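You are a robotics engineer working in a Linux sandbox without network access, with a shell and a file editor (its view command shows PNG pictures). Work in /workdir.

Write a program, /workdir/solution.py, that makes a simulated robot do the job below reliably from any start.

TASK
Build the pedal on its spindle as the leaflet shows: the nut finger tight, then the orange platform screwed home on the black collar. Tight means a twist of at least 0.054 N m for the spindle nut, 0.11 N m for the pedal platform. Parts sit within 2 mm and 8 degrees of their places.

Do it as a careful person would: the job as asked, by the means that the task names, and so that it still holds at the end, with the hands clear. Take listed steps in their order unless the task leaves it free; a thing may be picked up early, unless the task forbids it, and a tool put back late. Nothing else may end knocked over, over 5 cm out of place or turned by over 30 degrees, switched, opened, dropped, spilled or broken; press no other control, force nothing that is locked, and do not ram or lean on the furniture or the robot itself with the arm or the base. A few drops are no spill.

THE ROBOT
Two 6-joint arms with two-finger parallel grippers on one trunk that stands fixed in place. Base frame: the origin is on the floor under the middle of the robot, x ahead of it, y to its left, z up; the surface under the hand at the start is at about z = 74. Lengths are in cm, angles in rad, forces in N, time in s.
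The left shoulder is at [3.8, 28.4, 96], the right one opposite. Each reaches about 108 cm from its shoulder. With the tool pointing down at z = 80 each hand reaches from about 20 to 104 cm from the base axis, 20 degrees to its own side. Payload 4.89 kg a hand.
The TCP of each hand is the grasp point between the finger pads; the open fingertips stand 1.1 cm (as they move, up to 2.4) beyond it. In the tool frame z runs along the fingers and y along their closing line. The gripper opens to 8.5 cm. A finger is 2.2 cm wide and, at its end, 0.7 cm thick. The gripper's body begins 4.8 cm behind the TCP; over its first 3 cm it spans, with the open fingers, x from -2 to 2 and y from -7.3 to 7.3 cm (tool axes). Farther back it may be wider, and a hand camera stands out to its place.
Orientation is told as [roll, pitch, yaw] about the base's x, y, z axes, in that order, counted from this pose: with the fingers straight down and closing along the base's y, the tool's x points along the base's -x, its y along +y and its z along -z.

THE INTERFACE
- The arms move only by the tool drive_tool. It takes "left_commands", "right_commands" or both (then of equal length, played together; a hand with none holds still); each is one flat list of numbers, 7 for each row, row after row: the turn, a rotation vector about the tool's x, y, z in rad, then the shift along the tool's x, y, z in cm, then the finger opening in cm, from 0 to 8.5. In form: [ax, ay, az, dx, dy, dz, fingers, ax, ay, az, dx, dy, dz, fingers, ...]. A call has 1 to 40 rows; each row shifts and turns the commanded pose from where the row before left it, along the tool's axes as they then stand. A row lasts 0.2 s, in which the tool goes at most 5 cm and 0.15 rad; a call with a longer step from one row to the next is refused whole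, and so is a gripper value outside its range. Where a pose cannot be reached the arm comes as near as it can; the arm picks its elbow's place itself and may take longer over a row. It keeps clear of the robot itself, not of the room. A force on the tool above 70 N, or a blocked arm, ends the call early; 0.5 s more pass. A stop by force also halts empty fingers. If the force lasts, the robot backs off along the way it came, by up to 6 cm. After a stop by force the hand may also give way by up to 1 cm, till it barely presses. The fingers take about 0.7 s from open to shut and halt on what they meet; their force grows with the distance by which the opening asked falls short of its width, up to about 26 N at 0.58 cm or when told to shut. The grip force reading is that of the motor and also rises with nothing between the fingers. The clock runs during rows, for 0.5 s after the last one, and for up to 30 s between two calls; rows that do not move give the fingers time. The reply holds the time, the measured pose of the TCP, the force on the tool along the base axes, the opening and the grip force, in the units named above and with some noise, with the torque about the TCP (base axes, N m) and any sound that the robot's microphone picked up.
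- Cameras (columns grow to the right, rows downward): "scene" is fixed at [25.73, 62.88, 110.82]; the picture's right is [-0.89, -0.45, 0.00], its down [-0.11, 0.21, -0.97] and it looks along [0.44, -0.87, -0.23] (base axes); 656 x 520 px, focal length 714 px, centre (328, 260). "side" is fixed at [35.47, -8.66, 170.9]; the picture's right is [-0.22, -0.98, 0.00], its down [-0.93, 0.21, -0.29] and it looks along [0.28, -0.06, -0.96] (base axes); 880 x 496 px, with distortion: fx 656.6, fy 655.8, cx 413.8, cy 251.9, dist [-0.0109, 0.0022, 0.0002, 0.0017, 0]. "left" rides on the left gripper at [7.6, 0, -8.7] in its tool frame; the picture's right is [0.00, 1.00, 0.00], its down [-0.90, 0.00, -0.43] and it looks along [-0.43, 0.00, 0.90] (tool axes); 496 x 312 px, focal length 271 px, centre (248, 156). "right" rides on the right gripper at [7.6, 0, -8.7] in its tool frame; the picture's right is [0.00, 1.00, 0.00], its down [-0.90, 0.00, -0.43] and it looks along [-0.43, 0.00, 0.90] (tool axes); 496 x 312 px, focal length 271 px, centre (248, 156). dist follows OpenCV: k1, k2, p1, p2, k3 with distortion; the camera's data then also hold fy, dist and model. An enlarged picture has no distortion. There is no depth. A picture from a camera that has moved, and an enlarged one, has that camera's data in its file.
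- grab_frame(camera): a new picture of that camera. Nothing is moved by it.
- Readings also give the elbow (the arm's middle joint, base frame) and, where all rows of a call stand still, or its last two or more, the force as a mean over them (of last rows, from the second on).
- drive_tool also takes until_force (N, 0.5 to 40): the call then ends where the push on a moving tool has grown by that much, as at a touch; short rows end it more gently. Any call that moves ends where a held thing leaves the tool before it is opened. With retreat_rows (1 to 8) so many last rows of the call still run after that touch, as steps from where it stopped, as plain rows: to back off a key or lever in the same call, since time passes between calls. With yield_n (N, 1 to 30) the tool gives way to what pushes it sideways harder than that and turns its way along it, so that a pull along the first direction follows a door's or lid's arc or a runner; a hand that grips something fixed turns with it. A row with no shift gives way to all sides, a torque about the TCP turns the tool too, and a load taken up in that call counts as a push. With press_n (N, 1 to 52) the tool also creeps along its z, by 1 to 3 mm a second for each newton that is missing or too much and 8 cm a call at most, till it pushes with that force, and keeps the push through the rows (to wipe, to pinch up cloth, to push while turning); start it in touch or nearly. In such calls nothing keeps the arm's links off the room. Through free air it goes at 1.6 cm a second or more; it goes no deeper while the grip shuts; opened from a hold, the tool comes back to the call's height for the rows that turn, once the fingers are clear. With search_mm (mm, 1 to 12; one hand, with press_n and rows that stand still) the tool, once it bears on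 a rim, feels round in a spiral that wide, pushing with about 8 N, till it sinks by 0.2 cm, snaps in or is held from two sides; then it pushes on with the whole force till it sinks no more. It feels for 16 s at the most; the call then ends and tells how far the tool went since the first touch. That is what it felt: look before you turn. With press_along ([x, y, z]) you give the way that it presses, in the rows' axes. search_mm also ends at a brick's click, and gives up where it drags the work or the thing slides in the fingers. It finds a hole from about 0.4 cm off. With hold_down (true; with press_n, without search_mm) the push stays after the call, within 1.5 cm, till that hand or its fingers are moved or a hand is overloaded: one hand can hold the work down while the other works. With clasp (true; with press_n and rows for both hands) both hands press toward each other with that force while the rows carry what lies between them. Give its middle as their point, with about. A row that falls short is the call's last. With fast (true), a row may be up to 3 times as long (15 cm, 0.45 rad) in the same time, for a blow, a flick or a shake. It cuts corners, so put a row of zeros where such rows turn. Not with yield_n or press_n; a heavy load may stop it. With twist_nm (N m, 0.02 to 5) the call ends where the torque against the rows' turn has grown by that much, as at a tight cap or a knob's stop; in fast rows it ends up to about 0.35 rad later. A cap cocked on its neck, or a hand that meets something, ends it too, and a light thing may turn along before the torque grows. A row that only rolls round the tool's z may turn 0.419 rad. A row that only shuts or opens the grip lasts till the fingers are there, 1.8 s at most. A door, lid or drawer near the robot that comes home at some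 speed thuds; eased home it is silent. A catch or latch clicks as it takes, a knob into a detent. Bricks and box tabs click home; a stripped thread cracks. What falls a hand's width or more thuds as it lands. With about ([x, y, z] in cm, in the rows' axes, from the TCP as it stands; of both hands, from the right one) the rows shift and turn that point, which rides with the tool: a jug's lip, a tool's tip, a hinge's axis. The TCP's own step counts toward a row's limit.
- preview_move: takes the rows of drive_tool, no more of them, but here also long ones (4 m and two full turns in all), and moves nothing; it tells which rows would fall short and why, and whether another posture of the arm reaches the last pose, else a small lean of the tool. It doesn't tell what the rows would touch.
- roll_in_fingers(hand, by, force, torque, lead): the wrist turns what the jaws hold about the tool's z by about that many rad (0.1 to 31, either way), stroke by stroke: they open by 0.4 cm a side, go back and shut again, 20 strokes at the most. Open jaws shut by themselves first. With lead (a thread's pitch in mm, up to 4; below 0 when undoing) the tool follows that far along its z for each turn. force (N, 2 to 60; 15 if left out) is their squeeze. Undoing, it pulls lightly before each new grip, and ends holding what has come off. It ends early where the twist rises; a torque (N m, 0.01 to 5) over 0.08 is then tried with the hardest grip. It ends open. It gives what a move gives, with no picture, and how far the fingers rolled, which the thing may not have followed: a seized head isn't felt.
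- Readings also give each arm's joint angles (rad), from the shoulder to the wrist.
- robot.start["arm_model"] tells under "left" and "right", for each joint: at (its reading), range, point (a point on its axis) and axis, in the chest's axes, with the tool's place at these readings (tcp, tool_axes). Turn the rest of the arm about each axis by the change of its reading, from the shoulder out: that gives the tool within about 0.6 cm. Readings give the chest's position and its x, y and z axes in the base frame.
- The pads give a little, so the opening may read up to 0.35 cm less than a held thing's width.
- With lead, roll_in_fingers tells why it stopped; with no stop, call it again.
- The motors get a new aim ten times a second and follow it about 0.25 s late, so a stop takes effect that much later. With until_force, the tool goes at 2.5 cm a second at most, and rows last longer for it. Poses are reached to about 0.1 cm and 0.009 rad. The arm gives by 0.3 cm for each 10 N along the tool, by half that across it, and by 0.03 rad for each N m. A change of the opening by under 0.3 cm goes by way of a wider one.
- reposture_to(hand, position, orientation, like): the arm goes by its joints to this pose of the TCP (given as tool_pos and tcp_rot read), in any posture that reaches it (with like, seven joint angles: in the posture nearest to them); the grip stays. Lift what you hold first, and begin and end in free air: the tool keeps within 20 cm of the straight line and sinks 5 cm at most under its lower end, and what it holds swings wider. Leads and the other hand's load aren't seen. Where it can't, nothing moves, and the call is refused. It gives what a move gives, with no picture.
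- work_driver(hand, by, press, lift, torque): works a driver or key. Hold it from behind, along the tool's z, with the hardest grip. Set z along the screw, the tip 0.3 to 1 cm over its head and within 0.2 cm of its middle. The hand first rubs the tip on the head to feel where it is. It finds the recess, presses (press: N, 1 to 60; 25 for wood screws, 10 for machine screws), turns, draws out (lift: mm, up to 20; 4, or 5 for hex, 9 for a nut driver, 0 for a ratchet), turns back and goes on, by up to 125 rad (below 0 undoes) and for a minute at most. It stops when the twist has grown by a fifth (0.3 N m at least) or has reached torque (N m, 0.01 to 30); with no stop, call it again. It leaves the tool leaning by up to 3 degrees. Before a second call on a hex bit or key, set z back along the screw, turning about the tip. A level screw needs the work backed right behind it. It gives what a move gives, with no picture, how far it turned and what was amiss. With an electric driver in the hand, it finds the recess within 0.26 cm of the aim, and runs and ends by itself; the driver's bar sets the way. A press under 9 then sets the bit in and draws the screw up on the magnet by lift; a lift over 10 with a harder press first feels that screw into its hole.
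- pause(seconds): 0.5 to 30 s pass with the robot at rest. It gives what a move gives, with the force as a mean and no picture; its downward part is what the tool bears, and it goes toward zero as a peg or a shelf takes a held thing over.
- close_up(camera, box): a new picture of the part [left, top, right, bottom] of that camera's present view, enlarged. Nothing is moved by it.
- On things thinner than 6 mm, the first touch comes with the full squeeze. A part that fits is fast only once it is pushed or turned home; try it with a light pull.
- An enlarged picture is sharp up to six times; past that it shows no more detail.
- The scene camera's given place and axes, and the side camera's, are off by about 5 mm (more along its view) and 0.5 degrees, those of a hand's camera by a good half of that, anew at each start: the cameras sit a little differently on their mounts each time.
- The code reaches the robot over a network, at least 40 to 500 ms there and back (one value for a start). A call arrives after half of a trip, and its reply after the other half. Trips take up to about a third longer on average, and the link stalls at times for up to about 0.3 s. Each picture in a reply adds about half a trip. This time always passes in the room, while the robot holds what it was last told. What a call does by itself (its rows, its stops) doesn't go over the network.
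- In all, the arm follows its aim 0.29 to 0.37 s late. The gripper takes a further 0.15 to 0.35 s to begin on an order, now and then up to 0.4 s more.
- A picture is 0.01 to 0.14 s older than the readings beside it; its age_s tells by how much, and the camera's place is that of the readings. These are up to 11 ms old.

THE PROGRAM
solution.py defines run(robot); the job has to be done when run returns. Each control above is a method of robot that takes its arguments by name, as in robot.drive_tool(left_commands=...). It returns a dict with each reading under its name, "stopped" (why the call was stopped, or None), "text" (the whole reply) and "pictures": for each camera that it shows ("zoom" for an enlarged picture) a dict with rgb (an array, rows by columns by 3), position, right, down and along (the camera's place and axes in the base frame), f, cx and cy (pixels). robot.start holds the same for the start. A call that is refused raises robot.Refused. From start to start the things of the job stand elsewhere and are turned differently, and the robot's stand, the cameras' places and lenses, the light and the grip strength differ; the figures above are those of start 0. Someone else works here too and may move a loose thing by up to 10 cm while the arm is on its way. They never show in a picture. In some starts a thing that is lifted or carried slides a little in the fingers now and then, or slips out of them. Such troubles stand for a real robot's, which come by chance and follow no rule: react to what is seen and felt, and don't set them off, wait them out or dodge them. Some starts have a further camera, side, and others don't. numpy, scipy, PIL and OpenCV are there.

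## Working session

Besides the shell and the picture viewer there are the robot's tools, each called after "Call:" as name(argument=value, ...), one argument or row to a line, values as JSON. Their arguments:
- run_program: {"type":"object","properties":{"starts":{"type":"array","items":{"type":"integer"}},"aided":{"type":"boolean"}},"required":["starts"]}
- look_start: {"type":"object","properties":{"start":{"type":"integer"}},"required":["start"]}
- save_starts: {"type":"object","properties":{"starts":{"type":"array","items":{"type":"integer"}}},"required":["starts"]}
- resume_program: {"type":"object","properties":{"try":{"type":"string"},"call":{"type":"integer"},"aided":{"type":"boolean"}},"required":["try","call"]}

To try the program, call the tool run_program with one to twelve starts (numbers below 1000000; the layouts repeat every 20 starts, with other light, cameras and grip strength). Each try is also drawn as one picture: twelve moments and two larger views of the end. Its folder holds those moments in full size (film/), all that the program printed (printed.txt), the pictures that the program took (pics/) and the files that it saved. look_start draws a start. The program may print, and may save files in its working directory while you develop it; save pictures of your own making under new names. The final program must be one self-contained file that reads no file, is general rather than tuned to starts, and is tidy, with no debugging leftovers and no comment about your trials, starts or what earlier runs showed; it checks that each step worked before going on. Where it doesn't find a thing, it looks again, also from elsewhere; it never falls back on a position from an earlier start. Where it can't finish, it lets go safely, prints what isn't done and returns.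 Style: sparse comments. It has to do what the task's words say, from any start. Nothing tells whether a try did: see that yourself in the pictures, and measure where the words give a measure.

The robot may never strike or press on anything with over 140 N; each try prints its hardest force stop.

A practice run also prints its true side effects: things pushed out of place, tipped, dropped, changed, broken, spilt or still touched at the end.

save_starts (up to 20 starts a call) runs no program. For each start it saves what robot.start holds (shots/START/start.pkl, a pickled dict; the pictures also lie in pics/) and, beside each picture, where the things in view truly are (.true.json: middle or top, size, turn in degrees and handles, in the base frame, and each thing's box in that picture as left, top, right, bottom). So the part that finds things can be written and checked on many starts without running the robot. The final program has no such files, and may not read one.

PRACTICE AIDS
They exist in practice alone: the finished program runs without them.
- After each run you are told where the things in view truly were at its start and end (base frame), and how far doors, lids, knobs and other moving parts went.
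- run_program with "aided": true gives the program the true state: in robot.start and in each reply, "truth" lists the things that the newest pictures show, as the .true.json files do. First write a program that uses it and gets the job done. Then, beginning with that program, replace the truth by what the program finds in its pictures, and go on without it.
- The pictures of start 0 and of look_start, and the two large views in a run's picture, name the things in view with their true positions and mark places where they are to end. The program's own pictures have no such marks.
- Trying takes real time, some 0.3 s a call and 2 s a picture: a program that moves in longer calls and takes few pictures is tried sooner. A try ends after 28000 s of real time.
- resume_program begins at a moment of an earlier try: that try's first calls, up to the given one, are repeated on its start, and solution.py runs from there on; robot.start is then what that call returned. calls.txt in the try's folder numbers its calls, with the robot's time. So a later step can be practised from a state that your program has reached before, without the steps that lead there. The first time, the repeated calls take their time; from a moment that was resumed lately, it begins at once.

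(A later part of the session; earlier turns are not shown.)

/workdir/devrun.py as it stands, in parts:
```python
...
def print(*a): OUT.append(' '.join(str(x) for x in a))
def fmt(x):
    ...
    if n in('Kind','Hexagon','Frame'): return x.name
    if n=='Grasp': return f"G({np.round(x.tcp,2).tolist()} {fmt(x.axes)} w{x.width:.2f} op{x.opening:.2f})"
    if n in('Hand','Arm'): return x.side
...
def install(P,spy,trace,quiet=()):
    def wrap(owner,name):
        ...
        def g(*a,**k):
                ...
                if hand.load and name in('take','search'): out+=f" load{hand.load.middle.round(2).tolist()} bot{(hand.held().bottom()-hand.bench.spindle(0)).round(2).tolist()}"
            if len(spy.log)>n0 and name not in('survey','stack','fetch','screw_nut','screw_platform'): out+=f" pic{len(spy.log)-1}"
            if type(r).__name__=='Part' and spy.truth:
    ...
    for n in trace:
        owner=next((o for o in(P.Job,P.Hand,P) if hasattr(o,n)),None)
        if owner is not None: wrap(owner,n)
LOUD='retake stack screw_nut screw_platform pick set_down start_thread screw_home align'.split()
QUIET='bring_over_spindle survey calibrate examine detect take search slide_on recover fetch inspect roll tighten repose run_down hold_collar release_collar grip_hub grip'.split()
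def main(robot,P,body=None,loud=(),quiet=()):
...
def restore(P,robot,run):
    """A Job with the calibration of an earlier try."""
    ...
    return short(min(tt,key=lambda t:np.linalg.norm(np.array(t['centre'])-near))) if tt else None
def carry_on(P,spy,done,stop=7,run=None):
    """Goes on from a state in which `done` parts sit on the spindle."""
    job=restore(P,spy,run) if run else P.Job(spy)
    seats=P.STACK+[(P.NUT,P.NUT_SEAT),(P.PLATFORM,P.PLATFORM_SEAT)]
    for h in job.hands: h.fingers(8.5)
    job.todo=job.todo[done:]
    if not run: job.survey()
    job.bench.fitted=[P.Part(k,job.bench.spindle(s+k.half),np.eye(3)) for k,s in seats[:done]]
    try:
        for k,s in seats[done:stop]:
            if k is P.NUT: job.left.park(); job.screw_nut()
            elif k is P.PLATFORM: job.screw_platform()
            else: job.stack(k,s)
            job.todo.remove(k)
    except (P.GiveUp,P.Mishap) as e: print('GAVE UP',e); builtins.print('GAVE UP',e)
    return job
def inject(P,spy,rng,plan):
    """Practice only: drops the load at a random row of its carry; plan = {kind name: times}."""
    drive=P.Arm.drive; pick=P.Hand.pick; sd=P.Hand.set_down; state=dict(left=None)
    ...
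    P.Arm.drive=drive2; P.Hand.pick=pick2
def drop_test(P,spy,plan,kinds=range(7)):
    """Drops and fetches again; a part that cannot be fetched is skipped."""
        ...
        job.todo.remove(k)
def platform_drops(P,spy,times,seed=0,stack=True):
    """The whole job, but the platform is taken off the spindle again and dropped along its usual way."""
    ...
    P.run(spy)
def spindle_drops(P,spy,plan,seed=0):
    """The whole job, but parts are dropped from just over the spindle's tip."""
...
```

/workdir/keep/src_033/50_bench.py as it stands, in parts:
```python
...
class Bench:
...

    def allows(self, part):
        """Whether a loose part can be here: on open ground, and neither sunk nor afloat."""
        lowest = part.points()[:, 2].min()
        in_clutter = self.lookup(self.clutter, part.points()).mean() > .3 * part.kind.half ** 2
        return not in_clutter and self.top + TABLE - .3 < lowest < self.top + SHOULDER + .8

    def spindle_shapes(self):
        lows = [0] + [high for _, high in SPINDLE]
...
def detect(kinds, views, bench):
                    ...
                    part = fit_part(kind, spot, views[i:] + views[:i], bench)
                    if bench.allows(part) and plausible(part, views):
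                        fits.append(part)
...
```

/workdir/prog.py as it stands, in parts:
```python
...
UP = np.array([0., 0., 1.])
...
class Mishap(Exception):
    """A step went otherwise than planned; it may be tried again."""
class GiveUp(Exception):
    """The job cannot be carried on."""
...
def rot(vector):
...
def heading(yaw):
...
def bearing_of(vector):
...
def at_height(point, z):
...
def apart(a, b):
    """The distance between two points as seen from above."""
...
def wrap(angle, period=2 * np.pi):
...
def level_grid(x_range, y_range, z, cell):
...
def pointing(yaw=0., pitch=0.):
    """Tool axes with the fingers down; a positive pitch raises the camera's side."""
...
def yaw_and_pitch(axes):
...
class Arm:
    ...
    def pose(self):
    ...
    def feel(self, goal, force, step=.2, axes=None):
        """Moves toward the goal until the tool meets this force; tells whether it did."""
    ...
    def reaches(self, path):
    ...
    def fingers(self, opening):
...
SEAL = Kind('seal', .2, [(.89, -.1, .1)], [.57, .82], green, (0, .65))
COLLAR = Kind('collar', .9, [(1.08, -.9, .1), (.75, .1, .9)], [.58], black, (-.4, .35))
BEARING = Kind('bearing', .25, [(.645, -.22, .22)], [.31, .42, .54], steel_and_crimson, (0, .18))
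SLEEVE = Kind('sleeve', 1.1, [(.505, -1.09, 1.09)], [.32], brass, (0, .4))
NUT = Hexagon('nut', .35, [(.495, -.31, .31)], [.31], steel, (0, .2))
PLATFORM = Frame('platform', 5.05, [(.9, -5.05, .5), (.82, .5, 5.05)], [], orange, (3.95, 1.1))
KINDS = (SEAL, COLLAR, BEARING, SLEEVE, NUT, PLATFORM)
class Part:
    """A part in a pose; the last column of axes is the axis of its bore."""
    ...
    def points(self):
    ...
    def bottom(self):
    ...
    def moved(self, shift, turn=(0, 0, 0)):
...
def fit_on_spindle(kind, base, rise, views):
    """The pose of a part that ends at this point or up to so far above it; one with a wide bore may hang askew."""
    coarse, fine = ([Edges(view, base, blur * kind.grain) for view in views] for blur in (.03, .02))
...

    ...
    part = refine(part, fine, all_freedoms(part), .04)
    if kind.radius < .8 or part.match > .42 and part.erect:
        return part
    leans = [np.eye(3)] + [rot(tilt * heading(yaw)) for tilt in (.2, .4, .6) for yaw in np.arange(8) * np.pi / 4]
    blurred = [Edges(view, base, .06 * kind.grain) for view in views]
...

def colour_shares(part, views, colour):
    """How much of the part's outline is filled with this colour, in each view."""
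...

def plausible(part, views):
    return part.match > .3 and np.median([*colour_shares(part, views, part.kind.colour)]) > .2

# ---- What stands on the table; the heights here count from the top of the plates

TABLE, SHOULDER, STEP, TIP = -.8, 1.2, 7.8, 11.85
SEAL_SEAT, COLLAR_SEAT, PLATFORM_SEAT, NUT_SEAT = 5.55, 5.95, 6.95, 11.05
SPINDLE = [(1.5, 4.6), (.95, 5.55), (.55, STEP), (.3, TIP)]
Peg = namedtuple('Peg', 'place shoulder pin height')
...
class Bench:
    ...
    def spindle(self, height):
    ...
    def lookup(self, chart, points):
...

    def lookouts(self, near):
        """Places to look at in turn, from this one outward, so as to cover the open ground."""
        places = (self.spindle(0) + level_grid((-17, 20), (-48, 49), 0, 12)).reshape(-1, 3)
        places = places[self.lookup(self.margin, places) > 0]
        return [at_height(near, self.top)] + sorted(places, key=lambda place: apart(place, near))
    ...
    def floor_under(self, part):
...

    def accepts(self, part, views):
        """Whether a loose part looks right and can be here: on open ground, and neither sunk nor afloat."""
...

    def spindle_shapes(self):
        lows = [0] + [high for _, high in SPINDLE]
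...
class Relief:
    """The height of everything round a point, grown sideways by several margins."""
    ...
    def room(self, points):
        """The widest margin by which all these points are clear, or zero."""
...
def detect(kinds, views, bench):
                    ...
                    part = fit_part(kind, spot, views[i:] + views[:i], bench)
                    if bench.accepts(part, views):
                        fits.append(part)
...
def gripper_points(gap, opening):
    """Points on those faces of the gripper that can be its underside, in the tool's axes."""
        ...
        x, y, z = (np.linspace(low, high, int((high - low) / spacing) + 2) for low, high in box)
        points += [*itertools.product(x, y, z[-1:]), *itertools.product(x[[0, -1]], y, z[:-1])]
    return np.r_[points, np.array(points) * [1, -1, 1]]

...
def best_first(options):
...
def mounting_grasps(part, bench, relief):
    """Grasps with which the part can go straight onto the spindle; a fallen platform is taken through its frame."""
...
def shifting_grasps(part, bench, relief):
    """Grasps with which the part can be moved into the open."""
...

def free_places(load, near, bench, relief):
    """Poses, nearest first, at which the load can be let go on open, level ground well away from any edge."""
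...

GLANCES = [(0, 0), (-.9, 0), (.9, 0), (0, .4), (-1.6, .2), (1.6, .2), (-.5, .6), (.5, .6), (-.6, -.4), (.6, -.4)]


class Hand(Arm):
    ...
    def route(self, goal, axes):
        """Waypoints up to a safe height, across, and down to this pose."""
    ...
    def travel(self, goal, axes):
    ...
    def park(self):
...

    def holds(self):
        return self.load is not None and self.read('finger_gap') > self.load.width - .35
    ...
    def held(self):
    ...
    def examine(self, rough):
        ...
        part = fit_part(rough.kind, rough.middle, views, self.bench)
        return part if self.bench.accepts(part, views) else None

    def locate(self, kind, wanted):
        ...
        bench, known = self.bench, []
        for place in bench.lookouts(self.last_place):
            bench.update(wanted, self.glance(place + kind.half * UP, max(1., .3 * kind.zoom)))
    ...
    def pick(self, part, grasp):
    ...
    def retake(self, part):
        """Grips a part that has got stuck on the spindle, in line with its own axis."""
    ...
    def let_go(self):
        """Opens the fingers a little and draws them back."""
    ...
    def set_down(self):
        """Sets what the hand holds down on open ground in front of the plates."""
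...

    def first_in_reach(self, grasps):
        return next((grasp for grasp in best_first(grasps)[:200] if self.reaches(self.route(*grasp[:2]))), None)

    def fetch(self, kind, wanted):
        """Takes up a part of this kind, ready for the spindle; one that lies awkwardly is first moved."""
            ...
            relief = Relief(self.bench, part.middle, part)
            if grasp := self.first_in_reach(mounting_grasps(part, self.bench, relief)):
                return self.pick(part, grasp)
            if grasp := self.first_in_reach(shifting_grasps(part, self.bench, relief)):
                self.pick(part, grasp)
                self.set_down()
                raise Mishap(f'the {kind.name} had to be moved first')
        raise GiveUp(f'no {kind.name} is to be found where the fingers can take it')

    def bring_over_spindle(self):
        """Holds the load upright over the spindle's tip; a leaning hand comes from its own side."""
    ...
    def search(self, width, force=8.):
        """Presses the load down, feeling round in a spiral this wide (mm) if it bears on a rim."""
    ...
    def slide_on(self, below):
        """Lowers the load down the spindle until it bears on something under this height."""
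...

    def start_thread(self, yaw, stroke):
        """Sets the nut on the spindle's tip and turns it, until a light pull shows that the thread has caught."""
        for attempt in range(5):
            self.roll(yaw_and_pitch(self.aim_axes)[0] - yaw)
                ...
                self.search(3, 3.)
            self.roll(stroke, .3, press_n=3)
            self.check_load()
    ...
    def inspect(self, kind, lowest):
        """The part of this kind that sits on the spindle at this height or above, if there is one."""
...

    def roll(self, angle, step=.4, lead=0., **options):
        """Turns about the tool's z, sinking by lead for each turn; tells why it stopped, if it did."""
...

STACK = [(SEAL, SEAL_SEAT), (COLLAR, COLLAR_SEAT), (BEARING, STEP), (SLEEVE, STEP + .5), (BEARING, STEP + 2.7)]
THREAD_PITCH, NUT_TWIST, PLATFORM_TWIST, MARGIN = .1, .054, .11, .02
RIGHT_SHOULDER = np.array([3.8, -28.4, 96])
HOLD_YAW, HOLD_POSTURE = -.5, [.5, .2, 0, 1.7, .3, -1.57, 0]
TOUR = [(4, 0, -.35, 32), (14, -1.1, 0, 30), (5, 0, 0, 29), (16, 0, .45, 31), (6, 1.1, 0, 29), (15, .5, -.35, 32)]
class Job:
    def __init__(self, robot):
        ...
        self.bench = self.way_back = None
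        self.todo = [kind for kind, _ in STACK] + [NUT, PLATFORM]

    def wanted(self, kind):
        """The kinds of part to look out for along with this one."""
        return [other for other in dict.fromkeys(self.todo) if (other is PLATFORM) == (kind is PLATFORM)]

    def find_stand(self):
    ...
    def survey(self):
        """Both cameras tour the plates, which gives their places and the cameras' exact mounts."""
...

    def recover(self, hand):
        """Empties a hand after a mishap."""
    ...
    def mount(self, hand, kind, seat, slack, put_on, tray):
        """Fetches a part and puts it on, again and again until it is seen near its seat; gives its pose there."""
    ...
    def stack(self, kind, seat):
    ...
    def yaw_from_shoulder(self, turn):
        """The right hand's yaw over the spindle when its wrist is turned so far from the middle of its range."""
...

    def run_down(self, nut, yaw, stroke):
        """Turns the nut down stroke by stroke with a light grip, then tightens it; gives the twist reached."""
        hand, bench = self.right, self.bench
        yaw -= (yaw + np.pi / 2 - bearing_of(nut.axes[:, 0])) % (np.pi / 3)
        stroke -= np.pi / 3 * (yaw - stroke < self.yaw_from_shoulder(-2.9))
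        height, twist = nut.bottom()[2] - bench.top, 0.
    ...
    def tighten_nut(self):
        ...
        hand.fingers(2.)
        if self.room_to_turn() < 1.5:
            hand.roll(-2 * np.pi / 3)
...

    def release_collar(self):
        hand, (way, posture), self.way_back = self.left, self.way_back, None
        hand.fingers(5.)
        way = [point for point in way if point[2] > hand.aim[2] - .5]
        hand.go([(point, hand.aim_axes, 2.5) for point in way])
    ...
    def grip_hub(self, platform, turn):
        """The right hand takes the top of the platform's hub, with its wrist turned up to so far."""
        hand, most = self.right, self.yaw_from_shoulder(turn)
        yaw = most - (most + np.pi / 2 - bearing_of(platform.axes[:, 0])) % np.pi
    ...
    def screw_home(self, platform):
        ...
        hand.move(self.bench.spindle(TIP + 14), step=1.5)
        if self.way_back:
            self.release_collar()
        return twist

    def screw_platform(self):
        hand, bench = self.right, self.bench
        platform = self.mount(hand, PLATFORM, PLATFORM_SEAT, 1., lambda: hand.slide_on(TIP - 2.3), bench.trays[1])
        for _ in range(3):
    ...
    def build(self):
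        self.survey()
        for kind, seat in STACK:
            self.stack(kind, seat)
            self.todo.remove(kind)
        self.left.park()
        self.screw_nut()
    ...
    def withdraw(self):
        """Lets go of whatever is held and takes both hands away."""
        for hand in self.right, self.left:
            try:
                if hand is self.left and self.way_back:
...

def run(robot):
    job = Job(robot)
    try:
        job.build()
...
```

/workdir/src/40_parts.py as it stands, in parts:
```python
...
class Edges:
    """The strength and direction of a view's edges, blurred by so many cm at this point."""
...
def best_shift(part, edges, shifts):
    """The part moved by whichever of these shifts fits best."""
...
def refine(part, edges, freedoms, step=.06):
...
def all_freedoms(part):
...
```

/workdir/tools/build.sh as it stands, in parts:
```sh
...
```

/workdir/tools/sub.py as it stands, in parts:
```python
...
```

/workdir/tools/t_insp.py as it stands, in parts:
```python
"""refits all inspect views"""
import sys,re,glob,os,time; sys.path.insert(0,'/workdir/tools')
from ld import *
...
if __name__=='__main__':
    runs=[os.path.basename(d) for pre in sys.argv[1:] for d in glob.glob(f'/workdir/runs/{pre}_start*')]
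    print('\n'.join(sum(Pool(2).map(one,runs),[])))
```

View /tmp/a.png

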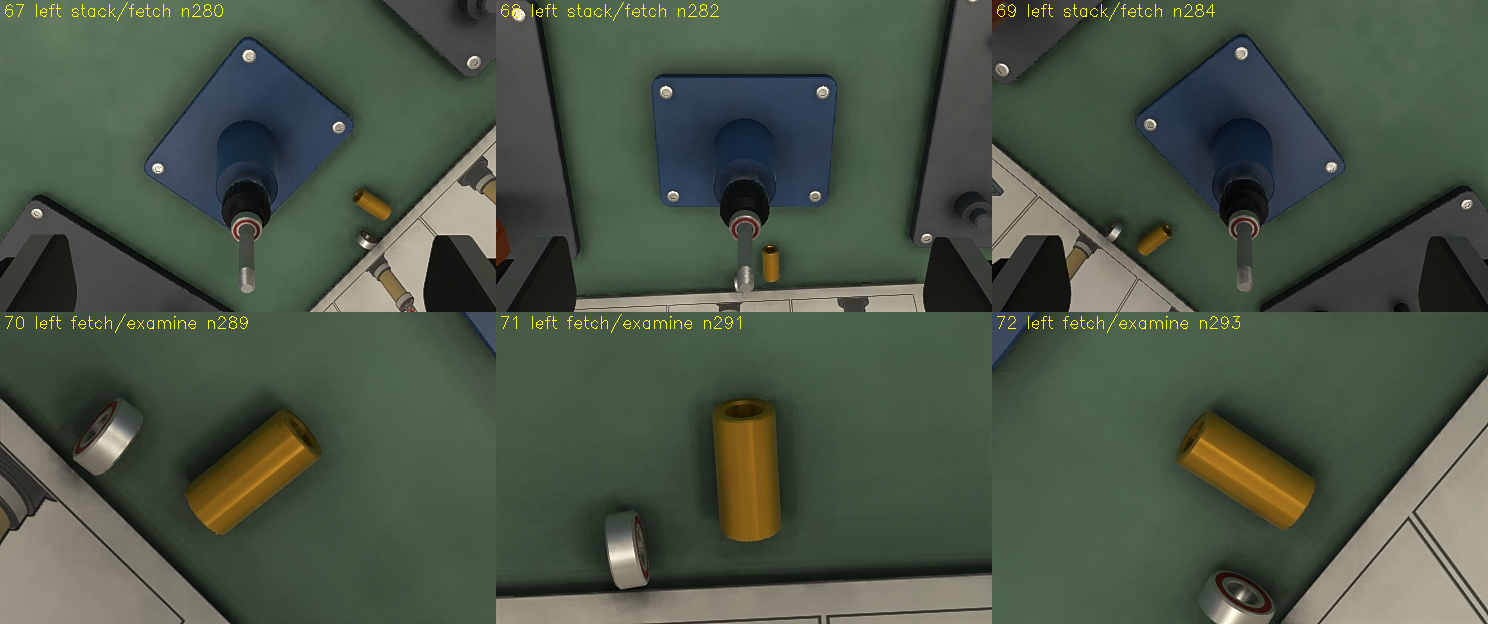

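```bash
cd /workdir; cat > /tmp/e2.py <<'EOF'
import sys; sys.path.insert(0,'/workdir/tools')
from sub import *
f='src/40_parts.py'
sub(f,('''"""The pose of a part that ends at this point or up to so far above it; one with a wide bore may hang askew."""''',
'''"""The pose of a part that ends at this point or up to so far above it, be it upright or hanging askew."""'''),
('if kind.radius < .8 or part.match > .42 and part.erect:','if part.match > .4 and part.erect:'),
('for tilt in (.2, .4, .6) for','for tilt in (.2, .45, .7) for'),
('''def plausible(part, views):
    return part.match > .3 and np.median([*colour_shares(part, views, part.kind.colour)]) > .2
''','''def plausible(part, views):
    """Whether outline and colour fit; seen from several sides, a bearing also has to show its red ring."""
    if part.kind is BEARING and len(views) > 1 and max(colour_shares(part, views, crimson)) < .04:
        return False
    return part.match > .3 and np.median([*colour_shares(part, views, part.kind.colour)]) > .2
'''))
f='src/50_bench.py'
between(f,'    def accepts(','    def spindle_shapes(','''    def allows(self, part):
        """Whether a loose part can be here: on open ground, and neither sunk nor afloat."""
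        lowest = part.points()[:, 2].min()
        in_clutter = self.lookup(self.clutter, part.points()).mean() > .7 + .3 * part.kind.half ** 2
        return not in_clutter and self.top + TABLE - .3 < lowest < self.top + SHOULDER + .8

''')
sub(f,('if bench.accepts(part, views):','if bench.allows(part) and plausible(part, views):'),
('''    def lookouts(self, near):
        """Places to look at in turn, from this one outward, so as to cover the open ground."""
        places = (self.spindle(0) + level_grid((-17, 20), (-48, 49), 0, 12)).reshape(-1, 3)
''','''    def lookouts(self, near, side):
        """Places to look at in turn, from this one outward, so as to cover the open ground on one side."""
        places = (self.spindle(0) + level_grid((-29, 20), (-12, 49), 0, 12) * [1, side, 1]).reshape(-1, 3)
'''),
('''SEAL_SEAT, COLLAR_SEAT, PLATFORM_SEAT, NUT_SEAT = 5.55, 5.95, 6.95, 11.05
''','''PLATFORM_SEAT, NUT_SEAT = 6.95, 11.05
'''))
f='src/60_grasps.py'
sub(f,('''        points += [*itertools.product(x, y, z[-1:]), *itertools.product(x[[0, -1]], y, z[:-1])]
''','''        for face in (x, y, z[-1:]), (x[[0, -1]], y, z[:-1]), (x[1:-1], y[-1:], z[:-1]):
            points += itertools.product(*face)
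'''),
('''def free_places(''','''def strokes(part, way, length, bench, relief):
    """Poses from which the shut fingers can push the part this way without touching anything else."""
    outline = part.points()
    for turn, pitch, roll in itertools.product(np.arange(4) * np.pi / 2, (0, -.3, .3, -.6, .6), (0, -.6, .6)):
        axes = pointing(wrap(bearing_of(way) + turn), pitch) @ rot([roll, 0, 0])
        body = gripper_points(0, 0) @ axes.T
        body += (bench.floor_under(part) + .12 - body[:, 2].min()) * UP
        tips = body[body[:, 2] < outline[:, 2].max() + .1]
        shift = at_height(part.middle - tips.mean(0), 0)
        shift += way * ((outline @ way).min() - ((tips + shift) @ way).max() - .25)
        if all(relief.room(body + shift + way * pushed) for pushed in np.arange(0, length + .3, .3)):
            yield shift + body[0] - axes @ gripper_points(0, 0)[0], axes


def nudges(part, bench, relief):
    """Pushes after which a cornered part can be gripped, as the tool's first pose and its shift."""
    core = (part.points() + part.middle) / 2
    for length, way in itertools.product((3., 6.), map(heading, np.linspace(np.pi, 3 * np.pi, 24, endpoint=False))):
        if all(relief.room(core + way * pushed) for pushed in np.arange(.3, length + 1, .3)):
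            poses = list(strokes(part, way, length, bench, relief))
            if poses and next(shifting_grasps(part.moved(way * (length - 1)), bench, relief), None):
                yield from ((*pose, way * length) for pose in poses)


def free_places('''))
f='src/70_hand.py'
sub(f,('return part if self.bench.accepts(part, views) else None','return part if self.bench.allows(part) and plausible(part, views) else None'),
('bench.lookouts(self.last_place)','bench.lookouts(self.last_place, self.sign)'),
('''    def holds(self):''','''    def wrist_yaw(self, turn):
        """The yaw over the spindle at which the wrist is turned so far from the middle of its range."""
        return min(bearing_of(self.bench.spindle(0) - [3.8, 28.4 * self.sign, 96]) + turn, 3.05)

    def room_to_turn(self):
        return yaw_and_pitch(self.aim_axes)[0] - self.wrist_yaw(-2.9)

    def holds(self):'''),
('''    def first_in_reach(self, grasps):
        return next((grasp for grasp in best_first(grasps)[:200] if self.reaches(self.route(*grasp[:2]))), None)
''','''    def recover(self):
        """Empties the hand after a mishap."""
        for _ in range(3):
            with contextlib.suppress(Mishap):
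                if self.holds():
                    return self.set_down()
        if self.load:
            self.last_place = self.held().middle
        self.let_go()

    def nudge(self, part, tcp, axes, shift):
        """Pushes a part along the ground with the fingers shut."""
        self.opening, self.last_place = 0., part.middle + shift
        self.bench.loose.remove(part)
        self.travel(tcp + 2.5 * UP, axes)
        if not self.feel(tcp, 3):
            self.feel(tcp + shift, 8, .3)

    def first_in_reach(self, poses):
        return next((pose for pose in itertools.islice(poses, 200) if self.reaches(self.route(*pose[:2]))), None)
'''),
('self.first_in_reach(mounting_grasps(part, self.bench, relief))','self.first_in_reach(best_first(mounting_grasps(part, self.bench, relief)))'),
('''self.first_in_reach(shifting_grasps(part, self.bench, relief)):
                self.pick(part, grasp)
                self.set_down()
                raise Mishap(f'the {kind.name} had to be moved first')
''','''self.first_in_reach(best_first(shifting_grasps(part, self.bench, relief))):
                self.pick(part, grasp)
                self.set_down()
                raise Mishap(f'the {kind.name} had to be moved first')
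            if kind is not PLATFORM and (push := self.first_in_reach(nudges(part, self.bench, relief))):
                self.nudge(part, *push)
                raise Mishap(f'the {kind.name} had to be pushed into the open')
'''),
('''    def start_thread(self, yaw, stroke):
        """Sets the nut on the spindle's tip and turns it, until a light pull shows that the thread has caught."""
''','''    def start_thread(self):
        """Sets the nut on the spindle's tip and turns it, until a light pull shows that the thread has caught."""
        yaw = self.wrist_yaw(2.85)
'''),('self.roll(stroke, .3, press_n=3)','self.roll(STROKE, .3, press_n=3)'),
('''(-.6, -.4), (.6, -.4)]
''','''(-.6, -.4), (.6, -.4)]
STROKE = 5 * np.pi / 3
'''),
('''    def roll(self, angle''','''    def mount(self, step, wanted, near):
        """Fetches a part and puts it on, again and again until it is seen near its seat; gives its pose there."""
        bench, kind, below, part, trouble = self.bench, step.kind, self.bench.fitted, None, None
        self.last_place = near
        for _ in range(12):
            try:
                if part:
                    self.retake(part)
                else:
                    self.fetch(kind, wanted)
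                    self.bring_over_spindle()
                if kind is NUT:
                    self.start_thread()
                else:
                    self.slide_on(step.let_go_below)
                self.last_place = bench.spindle(0)
                self.let_go()
            except Mishap as mishap:
                trouble = mishap
                self.recover()
                if not part and apart(self.last_place, bench.spindle(0)) > 3:
                    continue
            bench.fitted = below + [Part(kind, bench.spindle(TIP + kind.half), np.eye(3))]
            part = self.inspect(kind, step.seat)
            bench.fitted = below + [part] if part else below
            if part and part.bottom()[2] < bench.top + step.seat + step.slack:
                return part
        raise GiveUp(str(trouble or f'the {kind.name} does not go home on the spindle'))

    def roll(self, angle'''))
f='src/80_job.py'
sub(f,('''STACK = [(SEAL, SEAL_SEAT), (COLLAR, COLLAR_SEAT), (BEARING, STEP), (SLEEVE, STEP + .5), (BEARING, STEP + 2.7)]
''','''Step = namedtuple('Step', 'kind seat slack let_go_below', defaults=[.17, TIP - .5])
STACK = [Step(SEAL, 5.55, 1.4, STEP - .5), Step(COLLAR, 5.95, .17, STEP - .5),
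         Step(BEARING, STEP), Step(SLEEVE, STEP + .5), Step(BEARING, STEP + 2.7)]
NUT_ON, PLATFORM_ON = Step(NUT, NUT_SEAT, np.inf), Step(PLATFORM, PLATFORM_SEAT, 1., TIP - 2.3)
'''),('''RIGHT_SHOULDER = np.array([3.8, -28.4, 96])
''',''),
('''        self.todo = [kind for kind, _ in STACK] + [NUT, PLATFORM]

    def wanted(self, kind):
        """The kinds of part to look out for along with this one."""
        return [other for other in dict.fromkeys(self.todo) if (other is PLATFORM) == (kind is PLATFORM)]
''','''        self.todo = [step.kind for step in (*STACK, NUT_ON, PLATFORM_ON)]
'''))
between(f,'    def recover(','    def run_down(','''    def mount(self, hand, step, near):
        """Has this hand put a part on, or else the other one, from its side of the table."""
        wanted = [kind for kind in dict.fromkeys(self.todo) if (kind is PLATFORM) == (step.kind is PLATFORM)]
        with contextlib.suppress(GiveUp):
            return hand.mount(step, wanted, near)
        hand.park()
        other = self.right if hand is self.left else self.left
        part = other.mount(step, wanted, self.bench.stand.middle)
        other.park()
        return part

    def screw_nut(self):
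        hand, bench, nut, near = self.right, self.bench, None, self.bench.trays[1].middle
        for _ in range(4):
            twist = self.run_down(nut or self.mount(hand, NUT_ON, near))
            nut, near = hand.inspect(NUT, NUT_SEAT), bench.stand.middle
            if not nut:
                bench.fitted.pop()
            elif twist > NUT_TWIST + MARGIN and nut.bottom()[2] < bench.top + NUT_SEAT + .17:
                return
        raise GiveUp('the nut does not come tight on its seat')

''')
sub(f,('def run_down(self, nut, yaw, stroke):','def run_down(self, nut):'),
('''        hand, bench = self.right, self.bench
        yaw -= (yaw''','''        hand, bench, yaw = self.right, self.bench, self.right.wrist_yaw(2.85)
        yaw -= (yaw'''),
('stroke -= np.pi / 3 * (yaw - stroke < self.yaw_from_shoulder(-2.9))','stroke = STROKE - np.pi / 3 * (yaw - STROKE < hand.wrist_yaw(-2.9))'),
('self.room_to_turn()','hand.room_to_turn()'),('self.yaw_from_shoulder(turn)','self.right.wrist_yaw(turn)'),
('self.mount(hand, PLATFORM, PLATFORM_SEAT, 1., lambda: hand.slide_on(TIP - 2.3), bench.trays[1])','self.mount(hand, PLATFORM_ON, bench.trays[1].middle)'),
('''        for kind, seat in STACK:
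            self.stack(kind, seat)
            self.todo.remove(kind)
''','''        for step in STACK:
            self.mount(self.left, step, self.bench.trays[0].middle)
            self.todo.remove(step.kind)
'''),
('''    def release_collar(self):
        hand,''','''    def release_collar(self):
        if not self.way_back:
            return
        hand,'''),
('''        if self.way_back:
            self.release_collar()
        return twist''','''        self.release_collar()
        return twist'''))
between(f,'        for hand in self.right, self.left:\n            try:','\n\ndef run(','''        for action in self.right.recover, self.right.park, self.release_collar, self.left.recover, self.left.park:
            with contextlib.suppress(GiveUp, Mishap, self.robot.Refused):
                action()
''')
EOF
python /tmp/e2.py && sh tools/build.sh; awk 'length>120{print FILENAME": "FNR}' prog.py; sed -i 's/for pre in sys.argv\[1:\]/for pre in sys.argv[1:]/' tools/t_insp.py;  time python tools/t_insp.py 025 029 030 033 | grep -v platform
```

```text
025_start5 80 was <nut [64.17, now True <nut [64.18, 3.01, 86.3] tilt7 yaw29 m0.42 e1.6> col0.50 0.1s | nut [64.2, 3.0, 86.2] y25 t0
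029_start8 49 was None now False <bearing [64.15, 3.14, 82.56] tilt35 yaw10 m0.28 e1.0> col0.24 0.6s | 
030_start16 44 was None now False <collar [64.42, -2.22, 80.96] tilt53 yaw2 m0.17 e-0.6> col0.00 1.0s | 
030_start5 37 was None now False <collar [64.13, 3.22, 81.1] tilt46 yaw13 m0.15 e-1.0> col0.00 1.1s | 
030_start5 55 was None now False <bearing [64.04, 3.01, 82.51] tilt3 yaw0 m0.30 e1.3> col0.21 0.8s | 
030_start13 80 was None now False <bearing [63.92, -1.99, 82.61] tilt1 yaw-0 m0.29 e1.1> col0.17 0.7s | 
030_start3 42 was <seal [64.18 now True <seal [64.18, -2.0, 80.75] tilt7 yaw-0 m0.49 e4.6> col0.52 0.1s | seal [64.2, -2.0, 80.7] y-63 t7
030_start3 144 was None now False <bearing [64.19, -2.1, 85.37] tilt38 yaw-0 m0.27 e1.0> col0.28 0.4s | 
030_start0 44 was <seal [69.15 now True <seal [69.15, -11.97, 80.87] tilt8 yaw-0 m0.47 e4.2> col0.52 0.1s | seal [69.2, -12.0, 80.8] y-134 t8
030_start12 28 was None now False <seal [74.17, 3.05, 80.34] tilt6 yaw-1 m0.26 e0.9> col0.00 1.1s | 
030_start12 60 was None now False <collar [74.37, 3.14, 81.02] tilt33 yaw1 m0.15 e-0.9> col0.00 1.1s | 
030_start12 108 was None now False <sleeve [74.57, 3.15, 83.81] tilt38 yaw0 m0.27 e0.6> col0.00 0.5s | 
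030_start7 28 was None now True <seal [64.27, -7.11, 82.61] tilt25 yaw5 m0.52 e5.0> col0.65 1.0s | seal [64.3, -7.1, 82.6] y-117 t25
030_start7 96 was None now False <sleeve [64.72, -6.94, 83.72] tilt40 yaw0 m0.27 e0.7> col0.00 0.4s | 
033_start1 28 was <seal [64.25 now True <seal [64.25, -1.91, 82.53] tilt21 yaw-1 m0.53 e5.2> col0.59 1.1s | seal [64.2, -1.9, 82.5] y-89 t22
033_start1 48 was None now True <bearing [64.21, -1.89, 86.7] tilt23 yaw-1 m0.57 e4.8> col0.69 0.6s | bearing [64.3, -1.9, 86.7] y-98 t25
033_start8 28 was <seal [64.26 now True <seal [64.23, 2.89, 82.56] tilt29 yaw5 m0.52 e5.2> col0.56 1.0s | seal [64.2, 2.9, 82.6] y-38 t30
033_start8 30 was <seal [64.24 now True <seal [64.24, 3.0, 81.15] tilt8 yaw-0 m0.49 e4.7> col0.48 0.0s | seal [64.2, 3.0, 81.2] y-41 t8
033_start8 51 was None now False <bearing [64.09, 3.16, 82.6] tilt36 yaw11 m0.27 e0.9> col0.29 0.7s | 
033_start19 28 was None now False <seal [64.28, 3.03, 80.42] tilt22 yaw-0 m0.21 e0.1> col0.00 1.1s | 
033_start19 55 was None now False <bearing [64.35, 3.0, 82.28] tilt4 yaw-0 m0.29 e1.1> col0.16 0.6s | 
033_start13 28 was <seal [64.16 now True <seal [64.16, -2.11, 82.55] tilt30 yaw-1 m0.54 e5.7> col0.59 1.1s | seal [64.2, -2.1, 82.5] y54 t30
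033_start13 48 was None now False <bearing [64.14, -2.13, 82.58] tilt36 yaw-11 m0.27 e0.9> col0.29 0.7s | 
033_start13 66 was None now False <sleeve [64.0, -2.03, 87.25] tilt16 yaw1 m0.22 e0.2> col0.00 0.5s | 
033_start3 28 was <seal [64.18 now True <seal [64.18, -2.09, 82.59] tilt25 yaw3 m0.50 e5.0> col0.60 1.0s | seal [64.2, -2.1, 82.5] y-123 t25
033_start3 30 was <seal [64.17 now True <seal [64.18, -2.03, 82.38] tilt12 yaw-1 m0.49 e4.8> col0.54 1.0s | seal [64.2, -2.0, 82.3] y-122 t13
033_start3 50 was None now False <bearing [64.17, -2.04, 82.63] tilt50 yaw0 m0.30 e1.1> col0.26 0.6s | 
033_start3 66 was None now False <bearing [64.02, -2.07, 82.51] tilt3 yaw-0 m0.31 e1.3> col0.18 0.6s | 
033_start6 28 was <seal [64.11 now True <seal [64.11, -1.99, 82.56] tilt24 yaw-5 m0.54 e6.1> col0.48 1.0s | seal [64.1, -2.0, 82.5] y-36 t25
033_start6 48 was None now False <bearing [64.26, -2.03, 82.39] tilt6 yaw-1 m0.33 e1.6> col0.20 0.7s | 
033_start6 57 was None now True <bearing [64.25, -2.16, 86.7] tilt40 yaw2 m0.58 e5.7> col0.68 0.7s | bearing [64.2, -2.2, 86.7] y-112 t40
real	0m53.173s
user	1m38.403s
sys	0m3.738s
```

```bash
cd /workdir; grep -ho "inspect([a-z]*, [0-9.]*) -> <[^>]*>" runs/0{16,20,25,29,30,31,32,33}_start*/trace.txt | sed -E 's/inspect\(([a-z]+).* m([0-9.]+) .*/\1 \2/' | sort -k1,1 -k2,2n | awk '{a[$1]=a[$1]" "$2; n[$1]++} END{for(k in a) print k, n[k], substr(a[k],1,50)}'
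cat > tools/t_absent.py <<'EOF'
"""fits the next part to views in which it is not yet there"""
import sys,re,glob,os,time; sys.path.insert(0,'/workdir/tools')
from ld import *
from devrun import fmt,short
from multiprocessing import Pool
STEPS=STACK+[NUT_ON]
def one(run):
    D=load(run); b=bench_of(D); out=[]
    for l in open(f'/workdir/runs/{run}/trace.txt'):
        m=re.search(r'inspect\((\w+), ([\d.]+)\) -> (<.*?>).*pic(\d+)',l)
        if not m or m.group(1) in('nut','platform'): continue
        k=[i for i,s in enumerate(STEPS) if abs(s.seat-float(m.group(2)))<.01][0]; s=STEPS[k+1]; i=int(m.group(4))
        vs=[view_of(D,j) for j in (i-1,i)]
        p=fit_on_spindle(s.kind,b.spindle(s.seat),max(TIP-s.seat,1),vs)
        out.append((s.kind.name,s.seat,round(p.match,2),round(float(np.median([*colour_shares(p,vs,s.kind.colour)])),2),bool(plausible(p,vs)),round(p.bottom()[2]-b.top-s.seat,2),round(np.degrees(p.tilt)),run))
    return out
if __name__=='__main__':
    runs=[os.path.basename(d) for pre in sys.argv[1:] for d in glob.glob(f'/workdir/runs/{pre}_start*')]
    R=sum(Pool(2).map(one,runs),[])
    for key in sorted({r[:2] for r in R}):
        rr=sorted([r for r in R if r[:2]==key],key=lambda r:(-r[4],-r[2])); print(key,len(rr),sum(r[4] for r in rr))
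        for r in rr[:5]: print('   ',*r[2:])
EOF
python tools/t_absent.py 025 029
```

```text
nut 55  0.39 0.41 0.41 0.43 0.44 0.45 0.47 0.47 0.47 0.48
platform 98  0.35 0.49 0.49 0.50 0.50 0.50 0.51 0.51 0.51 0.51
bearing 120  0.42 0.44 0.44 0.44 0.45 0.46 0.46 0.46 0.46 0.46
seal 58  0.34 0.43 0.44 0.44 0.45 0.45 0.46 0.46 0.46 0.46
sleeve 50  0.55 0.55 0.55 0.56 0.57 0.57 0.57 0.57 0.57 0.57
collar 53  0.45 0.46 0.46 0.46 0.46 0.46 0.47 0.47 0.47 0.47
('bearing', 7.8) 22 0
    0.35 0.25 False -0.08 35 029_start7
    0.34 0.17 False -0.45 6 029_start17
    0.33 0.17 False -0.3 6 025_start9
    0.33 0.16 False -0.39 4 025_start17
    0.32 0.17 False -0.38 1 025_start12
('bearing', 10.5) 22 0
    0.29 0.08 False -0.01 40 025_start9
    0.28 0.28 False -0.09 43 025_start3
    0.27 0.18 False -0.06 38 029_start7
    0.26 0.22 False -0.04 37 025_start2
    0.26 0.14 False -0.13 41 025_start13
('collar', 5.95) 22 0
    0.21 0.0 False 0.14 53 029_start8
    0.18 0.0 False -0.24 34 025_start1
    0.18 0.0 False 0.05 53 025_start0
    0.18 0.0 False 0.01 54 025_start3
    0.18 0.0 False -0.7 54 029_start13
('nut', 11.05) 22 15
    0.37 0.43 True -0.25 41 025_start12
    0.36 0.56 True -0.25 44 025_start17
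    0.36 0.53 True -0.26 39 025_start19
    0.35 0.2 True -0.34 36 025_start9
    0.35 0.57 True -0.34 38 025_start3
('sleeve', 8.3) 22 0
    0.3 0.0 False -0.25 45 025_start17
    0.3 0.0 False -0.3 38 025_start13
    0.29 0.0 False -0.26 39 025_start9
    0.29 0.0 False -0.26 38 029_start17
    0.29 0.0 False -0.21 43 029_start16grep: runs/016_start*/trace.txt: No such file or directory
```

```bash
cd /workdir; cat > /tmp/e3.py <<'EOF'
import sys; sys.path.insert(0,'/workdir/tools')
from sub import *
between('src/40_parts.py','def fit_on_spindle(','def colour_shares(','''def fit_on_spindle(kind, seat, rise, views):
    """The pose of a part that stands on this seat, or has got stuck up to so far above it, maybe askew."""
    fine, coarse, blurred = ([Edges(view, seat, blur * kind.grain) for view in views] for blur in (.02, .03, .06))
    stances, step = [axes for axes in kind.stances() if axes[2, 2] > .99], .1 * kind.grain

    def guesses(leans, shifts, edges):
        parts = (Part(kind, seat + kind.half * lean[:, 2], lean @ axes) for lean in leans for axes in stances)
        return likeliest(best_shift(part, edges, shifts.reshape(-1, 3)) for part in parts)
    upright = guesses([np.eye(3)], np.arange(-.2, rise + .2, .04)[:, None] * UP, coarse)[0]
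    upright = refine(upright, fine, all_freedoms(upright), .04)
    if upright.match > .36 and upright.erect:
        return upright
    leans = [np.eye(3)] + [rot(tilt * heading(yaw)) for tilt in (.2, .45, .7) for yaw in np.arange(8) * np.pi / 4]
    shifts = np.array([level_grid((-.25, .3), (-.25, .3), z, step) for z in np.arange(.5, rise + .2, step)])
    askew = likeliest(refine(part, blurred, all_freedoms(part), step) for part in guesses(leans, shifts, blurred)[:6])
    askew = [refine(part, fine, all_freedoms(part), .4 * step) for part in askew[:3]]
    return likeliest([upright] + [part for part in askew if part.bottom()[2] > seat[2] + .3 and part.match > .36])[0]


''')
EOF
python /tmp/e3.py; sh tools/build.sh; python tools/t_absent.py 025 029 030| grep -A5 -E "nut|bearing"; python tools/t_insp.py 030 033 | grep -v "now False"
```

```text
('bearing', 7.8) 31 0
    0.42 0.95 False 0.98 33 029_start7
    0.38 0.93 False 0.62 36 025_start0
    0.24 0.32 False -0.09 27 025_start17
    0.23 0.3 False -0.08 28 029_start17
    0.14 0.22 False -0.01 12 025_start3
('bearing', 10.5) 31 0
    0.1 0.74 False 0.72 2 025_start9
    0.1 0.63 False 0.75 4 025_start2
    0.1 0.67 False 0.72 1 025_start5
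    0.1 0.64 False 0.73 3 029_start2
    0.1 0.72 False 0.77 0 030_start5
--
('nut', 11.05) 31 0
    0.27 0.56 False 0.02 3 029_start16
    0.25 0.43 False 0.06 2 025_start9
    0.25 0.56 False -0.01 2 025_start16
    0.25 0.64 False 0.02 5 030_start16
    0.24 0.61 False -0.07 1 025_start19
030_start2 138 was <platform [6 now True <platform [64.27, -11.97, 87.18] tilt0 yaw90 m0.53 e31.8> col0.86 0.4s | 
030_start3 42 was <seal [64.18 now True <seal [64.18, -2.0, 80.75] tilt7 yaw-0 m0.49 e4.6> col0.52 0.1s | seal [64.2, -2.0, 80.7] y-63 t7
030_start0 44 was <seal [69.15 now True <seal [69.15, -11.97, 80.87] tilt8 yaw-0 m0.47 e4.2> col0.52 0.1s | seal [69.2, -12.0, 80.8] y-134 t8
030_start7 28 was None now True <seal [64.27, -7.11, 82.61] tilt25 yaw5 m0.52 e5.0> col0.65 1.1s | seal [64.3, -7.1, 82.6] y-117 t25
033_start1 28 was <seal [64.25 now True <seal [64.25, -1.91, 82.53] tilt21 yaw-1 m0.53 e5.2> col0.59 1.0s | seal [64.2, -1.9, 82.5] y-89 t22
033_start1 48 was None now True <bearing [64.21, -1.89, 86.7] tilt23 yaw-1 m0.57 e4.8> col0.69 0.6s | bearing [64.3, -1.9, 86.7] y-98 t25
033_start8 28 was <seal [64.26 now True <seal [64.23, 2.89, 82.56] tilt29 yaw5 m0.52 e5.2> col0.56 1.1s | seal [64.2, 2.9, 82.6] y-38 t30
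033_start8 30 was <seal [64.24 now True <seal [64.24, 3.0, 81.15] tilt8 yaw-0 m0.49 e4.7> col0.48 0.1s | seal [64.2, 3.0, 81.2] y-41 t8
033_start13 28 was <seal [64.16 now True <seal [64.16, -2.11, 82.55] tilt30 yaw-1 m0.54 e5.7> col0.59 0.9s | seal [64.2, -2.1, 82.5] y54 t30
033_start3 28 was <seal [64.18 now True <seal [64.18, -2.09, 82.59] tilt25 yaw3 m0.50 e5.0> col0.60 0.9s | seal [64.2, -2.1, 82.5] y-123 t25
033_start3 30 was <seal [64.17 now True <seal [64.18, -2.03, 82.38] tilt12 yaw-1 m0.49 e4.8> col0.54 0.9s | seal [64.2, -2.0, 82.3] y-122 t13
033_start6 57 was None now True <bearing [64.25, -2.16, 86.7] tilt40 yaw2 m0.58 e5.7> col0.68 0.6s | bearing [64.2, -2.2, 86.7] y-112 t40
```

```bash
cd /workdir; cat > tools/t_nudge.py <<'EOF'
import sys,time; sys.path.insert(0,'/workdir/tools')
from ld import *
from devrun import fmt
from multiprocessing import Pool
D=load('033_start13'); b=bench_of(D)
b.fitted=[Part(s.kind,b.spindle(s.seat+s.kind.half),np.eye(3)) for s in STACK[:4]]
def one(a):
    ki,xy,tilt,yaw=a; kind=KINDS[ki]
    axes=rot(UP*yaw)@rot([0,tilt,0]); p=Part(kind,b.spindle(0)+[*xy,0],axes)
    p.middle[2]+=b.floor_under(p)-p.points()[:,2].min(); b.loose=[p]
    R=Relief(b,p.middle,p); t=time.process_time()
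    g=next(mounting_grasps(p,b,R),None) or next(shifting_grasps(p,b,R),None)
    s=f'{kind.name} {np.round(xy,1)} t{tilt:.1f} y{yaw:.1f} allows{b.allows(p)} '
    if g: return s+'grasp'
    n=next(nudges(p,b,R),None)
    return s+(f'nudge {fmt(n[1])} roll{np.arcsin(n[1][2,1]):.1f} shift{n[2].round(1)}' if n else 'NONE')+f' {time.process_time()-t:.0f}s'
jobs=[(ki,(KINDS[ki].radius+1.52)*heading(a)[:2],0,0) for ki in (0,1,2,3,4) for a in (3.1,2.2,1.5,.7,0)]
jobs+=[(ki,(KINDS[ki].radius+1.52)*heading(a)[:2],np.pi/2,a+np.pi/2) for ki in (1,2,3) for a in (3.1,1.5,0)]
jobs+=[(3,(8.4,1.7),np.pi/2,0),(2,(9.83,-.3),np.pi/2,1.6),(2,(9.8,-.3),0,0),(2,(9.8,5),0,0),(2,(9.0,-10),0,0),(3,(7,0),np.pi/2,0),(3,(7,0),np.pi/2,1.6),(3,(9.9,0),np.pi/2,1.6),(1,(7,0),np.pi/2,0)]
if __name__=='__main__':
    for o in Pool(2).map(one,jobs): print(o)
EOF
time python tools/t_nudge.py
```

```text
seal [-2.4  0.1] t0.0 y0.0 allowsTrue nudge yp(0.42,-0.75) roll-0.5 shift[-2.1 -2.1  0. ] 2s
seal [-1.4  1.9] t0.0 y0.0 allowsTrue nudge yp(-2.25,-0.75) roll0.5 shift[2.6 1.5 0. ] 6s
seal [0.2 2.4] t0.0 y0.0 allowsTrue nudge yp(-2.77,-0.75) roll0.5 shift[ 3. -0.  0.] 5s
seal [1.8 1.6] t0.0 y0.0 allowsTrue nudge yp(2.72,-0.75) roll0.5 shift[ 2.1 -2.1  0. ] 3s
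seal [2.4 0. ] t0.0 y0.0 allowsTrue NONE 3s
collar [-2.6  0.1] t0.0 y0.0 allowsTrue grasp
collar [-1.5  2.1] t0.0 y0.0 allowsTrue grasp
collar [0.2 2.6] t0.0 y0.0 allowsTrue grasp
collar [2.  1.7] t0.0 y0.0 allowsTrue grasp
collar [2.6 0. ] t0.0 y0.0 allowsTrue grasp
bearing [-2.2  0.1] t0.0 y0.0 allowsTrue nudge yp(0.94,-0.75) roll-0.5 shift[-0.8 -2.9  0. ] 3s
bearing [-1.3  1.8] t0.0 y0.0 allowsTrue nudge yp(-1.99,-0.75) roll0.5 shift[2.1 2.1 0. ] 8s
bearing [0.2 2.2] t0.0 y0.0 allowsTrue nudge yp(-2.77,-0.75) roll0.5 shift[ 3. -0.  0.] 7s
bearing [1.7 1.4] t0.0 y0.0 allowsTrue nudge yp(2.99,-0.75) roll0.5 shift[ 2.6 -1.5  0. ] 4s
bearing [2.2 0. ] t0.0 y0.0 allowsTrue NONE 3s
sleeve [-2.   0.1] t0.0 y0.0 allowsTrue grasp
sleeve [-1.2  1.6] t0.0 y0.0 allowsTrue grasp
sleeve [0.1 2. ] t0.0 y0.0 allowsTrue grasp
sleeve [1.5 1.3] t0.0 y0.0 allowsTrue grasp
sleeve [2. 0.] t0.0 y0.0 allowsTrue grasp
nut [-2.   0.1] t0.0 y0.0 allowsTrue nudge yp(0.94,-0.75) roll-0.5 shift[-0.8 -2.9  0. ] 1s
nut [-1.2  1.6] t0.0 y0.0 allowsTrue nudge yp(-1.99,-0.75) roll0.5 shift[2.1 2.1 0. ] 2s
nut [0.1 2. ] t0.0 y0.0 allowsTrue nudge yp(-2.51,-0.75) roll0.5 shift[2.9 0.8 0. ] 3s
nut [1.5 1.3] t0.0 y0.0 allowsTrue NONE 2s
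nut [2. 0.] t0.0 y0.0 allowsTrue NONE 1s
collar [-2.6  0.1] t1.6 y4.7 allowsTrue grasp
collar [0.2 2.6] t1.6 y3.1 allowsTrue grasp
collar [2.6 0. ] t1.6 y1.6 allowsTrue grasp
bearing [-2.2  0.1] t1.6 y4.7 allowsTrue nudge yp(1.20,-0.75) roll-0.5 shift[-0. -3.  0.] 1s
bearing [0.2 2.2] t1.6 y3.1 allowsTrue nudge yp(-2.77,-0.75) roll0.5 shift[ 3. -0.  0.] 1s
bearing [2.2 0. ] t1.6 y1.6 allowsTrue NONE 1s
sleeve [-2.   0.1] t1.6 y4.7 allowsTrue nudge yp(-1.20,-0.75) roll0.5 shift[0. 3. 0.] 1s
sleeve [0.1 2. ] t1.6 y3.1 allowsTrue nudge yp(-2.77,-0.75) roll0.5 shift[ 3. -0.  0.] 1s
sleeve [2. 0.] t1.6 y1.6 allowsTrue NONE 1s
sleeve [8.4 1.7] t1.6 y0.0 allowsTrue nudge yp(-0.20,-0.42) roll-0.6 shift[0. 3. 0.] 2s
bearing [ 9.8 -0.3] t1.6 y1.6 allowsTrue NONE 1s
bearing [ 9.8 -0.3] t0.0 y0.0 allowsTrue NONE 3s
bearing [9.8 5. ] t0.0 y0.0 allowsTrue grasp
bearing [  9. -10.] t0.0 y0.0 allowsTrue grasp
sleeve [7 0] t1.6 y0.0 allowsTrue NONE 2s
sleeve [7 0] t1.6 y1.6 allowsTrue NONE 3s
sleeve [9.9 0. ] t1.6 y1.6 allowsTrue NONE 1s
collar [7 0] t1.6 y0.0 allowsTrue nudge yp(0.46,-0.42) roll0.6 shift[-0.8  2.9  0. ] 1s
real	0m50.954s
user	1m31.043s
sys	0m1.162s
```

```bash
cd /workdir; sed -i 's/itertools.product((3., 6.), map(heading/itertools.product((3, 6, 9), map(heading/' src/60_grasps.py; sh tools/build.sh; python tools/t_nudge.py | tail -9; python - <<'EOF'
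import sys; sys.path.insert(0,'/workdir/tools')
from sub import *
between('devrun.py','def carry_on(','def inject(','''def carry_on(P,spy,done,stop=7,run=None):
    """Goes on from a state in which `done` parts sit on the spindle."""
    job=restore(P,spy,run) if run else P.Job(spy)
    steps=P.STACK+[P.NUT_ON,P.PLATFORM_ON]
    for h in job.hands: h.fingers(8.5)
    job.todo=job.todo[done:]
    if not run: job.survey()
    b=job.bench; b.fitted=[P.Part(s.kind,b.spindle(s.seat+s.kind.half),np.eye(3)) for s in steps[:done]]
    try:
        for s in steps[done:stop]:
            if s.kind is P.NUT: job.left.park(); job.screw_nut()
            elif s.kind is P.PLATFORM: job.screw_platform()
            else: job.mount(job.left,s,b.spindle(0))
            job.todo.remove(s.kind)
    except (P.GiveUp,P.Mishap) as e: print('GAVE UP',e); builtins.print('GAVE UP',e)
    job.withdraw()
    return job
''')
between('devrun.py','def drop_test(','def platform_drops(','''def drop_test(P,spy,plan):
    """The whole job with drops along the way."""
    rng=np.random.default_rng(int(abs(spy.start['left_tool_pos'][0]*1e4+spy.start['right_tool_pos'][1]*1e3))+plan.pop('seed',0))
    inject(P,spy,rng,plan); P.run(spy)
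''')
between('devrun.py','def platform_drops(','def spindle_drops(','')
sub('devrun.py',("LOUD='retake stack screw_nut","LOUD='retake nudge mount screw_nut"),
("        owner=next((o for o in(P.Job,P.Hand,P) if","        owner=next((o for o in(P.Hand,P.Job,P) if"),
("    if n=='Grasp':","    if n=='Step': return x.kind.name\n    if n=='Grasp':"),
("name not in('survey','stack',","name not in('survey','mount',"))
EOF
cat > solution.py <<'EOF'
import sys; sys.path.insert(0,'/workdir')
import prog, devrun
def run(robot): devrun.main(robot, prog, lambda spy: devrun.carry_on(prog,spy,3,5,'033_start13'))
EOF
grep -n -E "^ *27[3-7]" runs/033_start13/calls.txt | cut -c1-120
```

```text
sleeve [8.4 1.7] t1.6 y0.0 allowsTrue nudge yp(-0.20,-0.42) roll-0.6 shift[0. 3. 0.] 2s
bearing [ 9.8 -0.3] t1.6 y1.6 allowsTrue NONE 1s
bearing [ 9.8 -0.3] t0.0 y0.0 allowsTrue NONE 3s
bearing [9.8 5. ] t0.0 y0.0 allowsTrue grasp
bearing [  9. -10.] t0.0 y0.0 allowsTrue grasp
sleeve [7 0] t1.6 y0.0 allowsTrue NONE 2s
sleeve [7 0] t1.6 y1.6 allowsTrue NONE 3s
sleeve [9.9 0. ] t1.6 y1.6 allowsTrue NONE 1s
collar [7 0] t1.6 y0.0 allowsTrue nudge yp(0.46,-0.42) roll0.6 shift[-0.8  2.9  0. ] 1s
273:273 422.6 s close_up
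274:274 425.4 s drive_tool
275:275 425.5 s close_up
276:276 425.7 s preview_move
277:277 425.8 s preview_move
```

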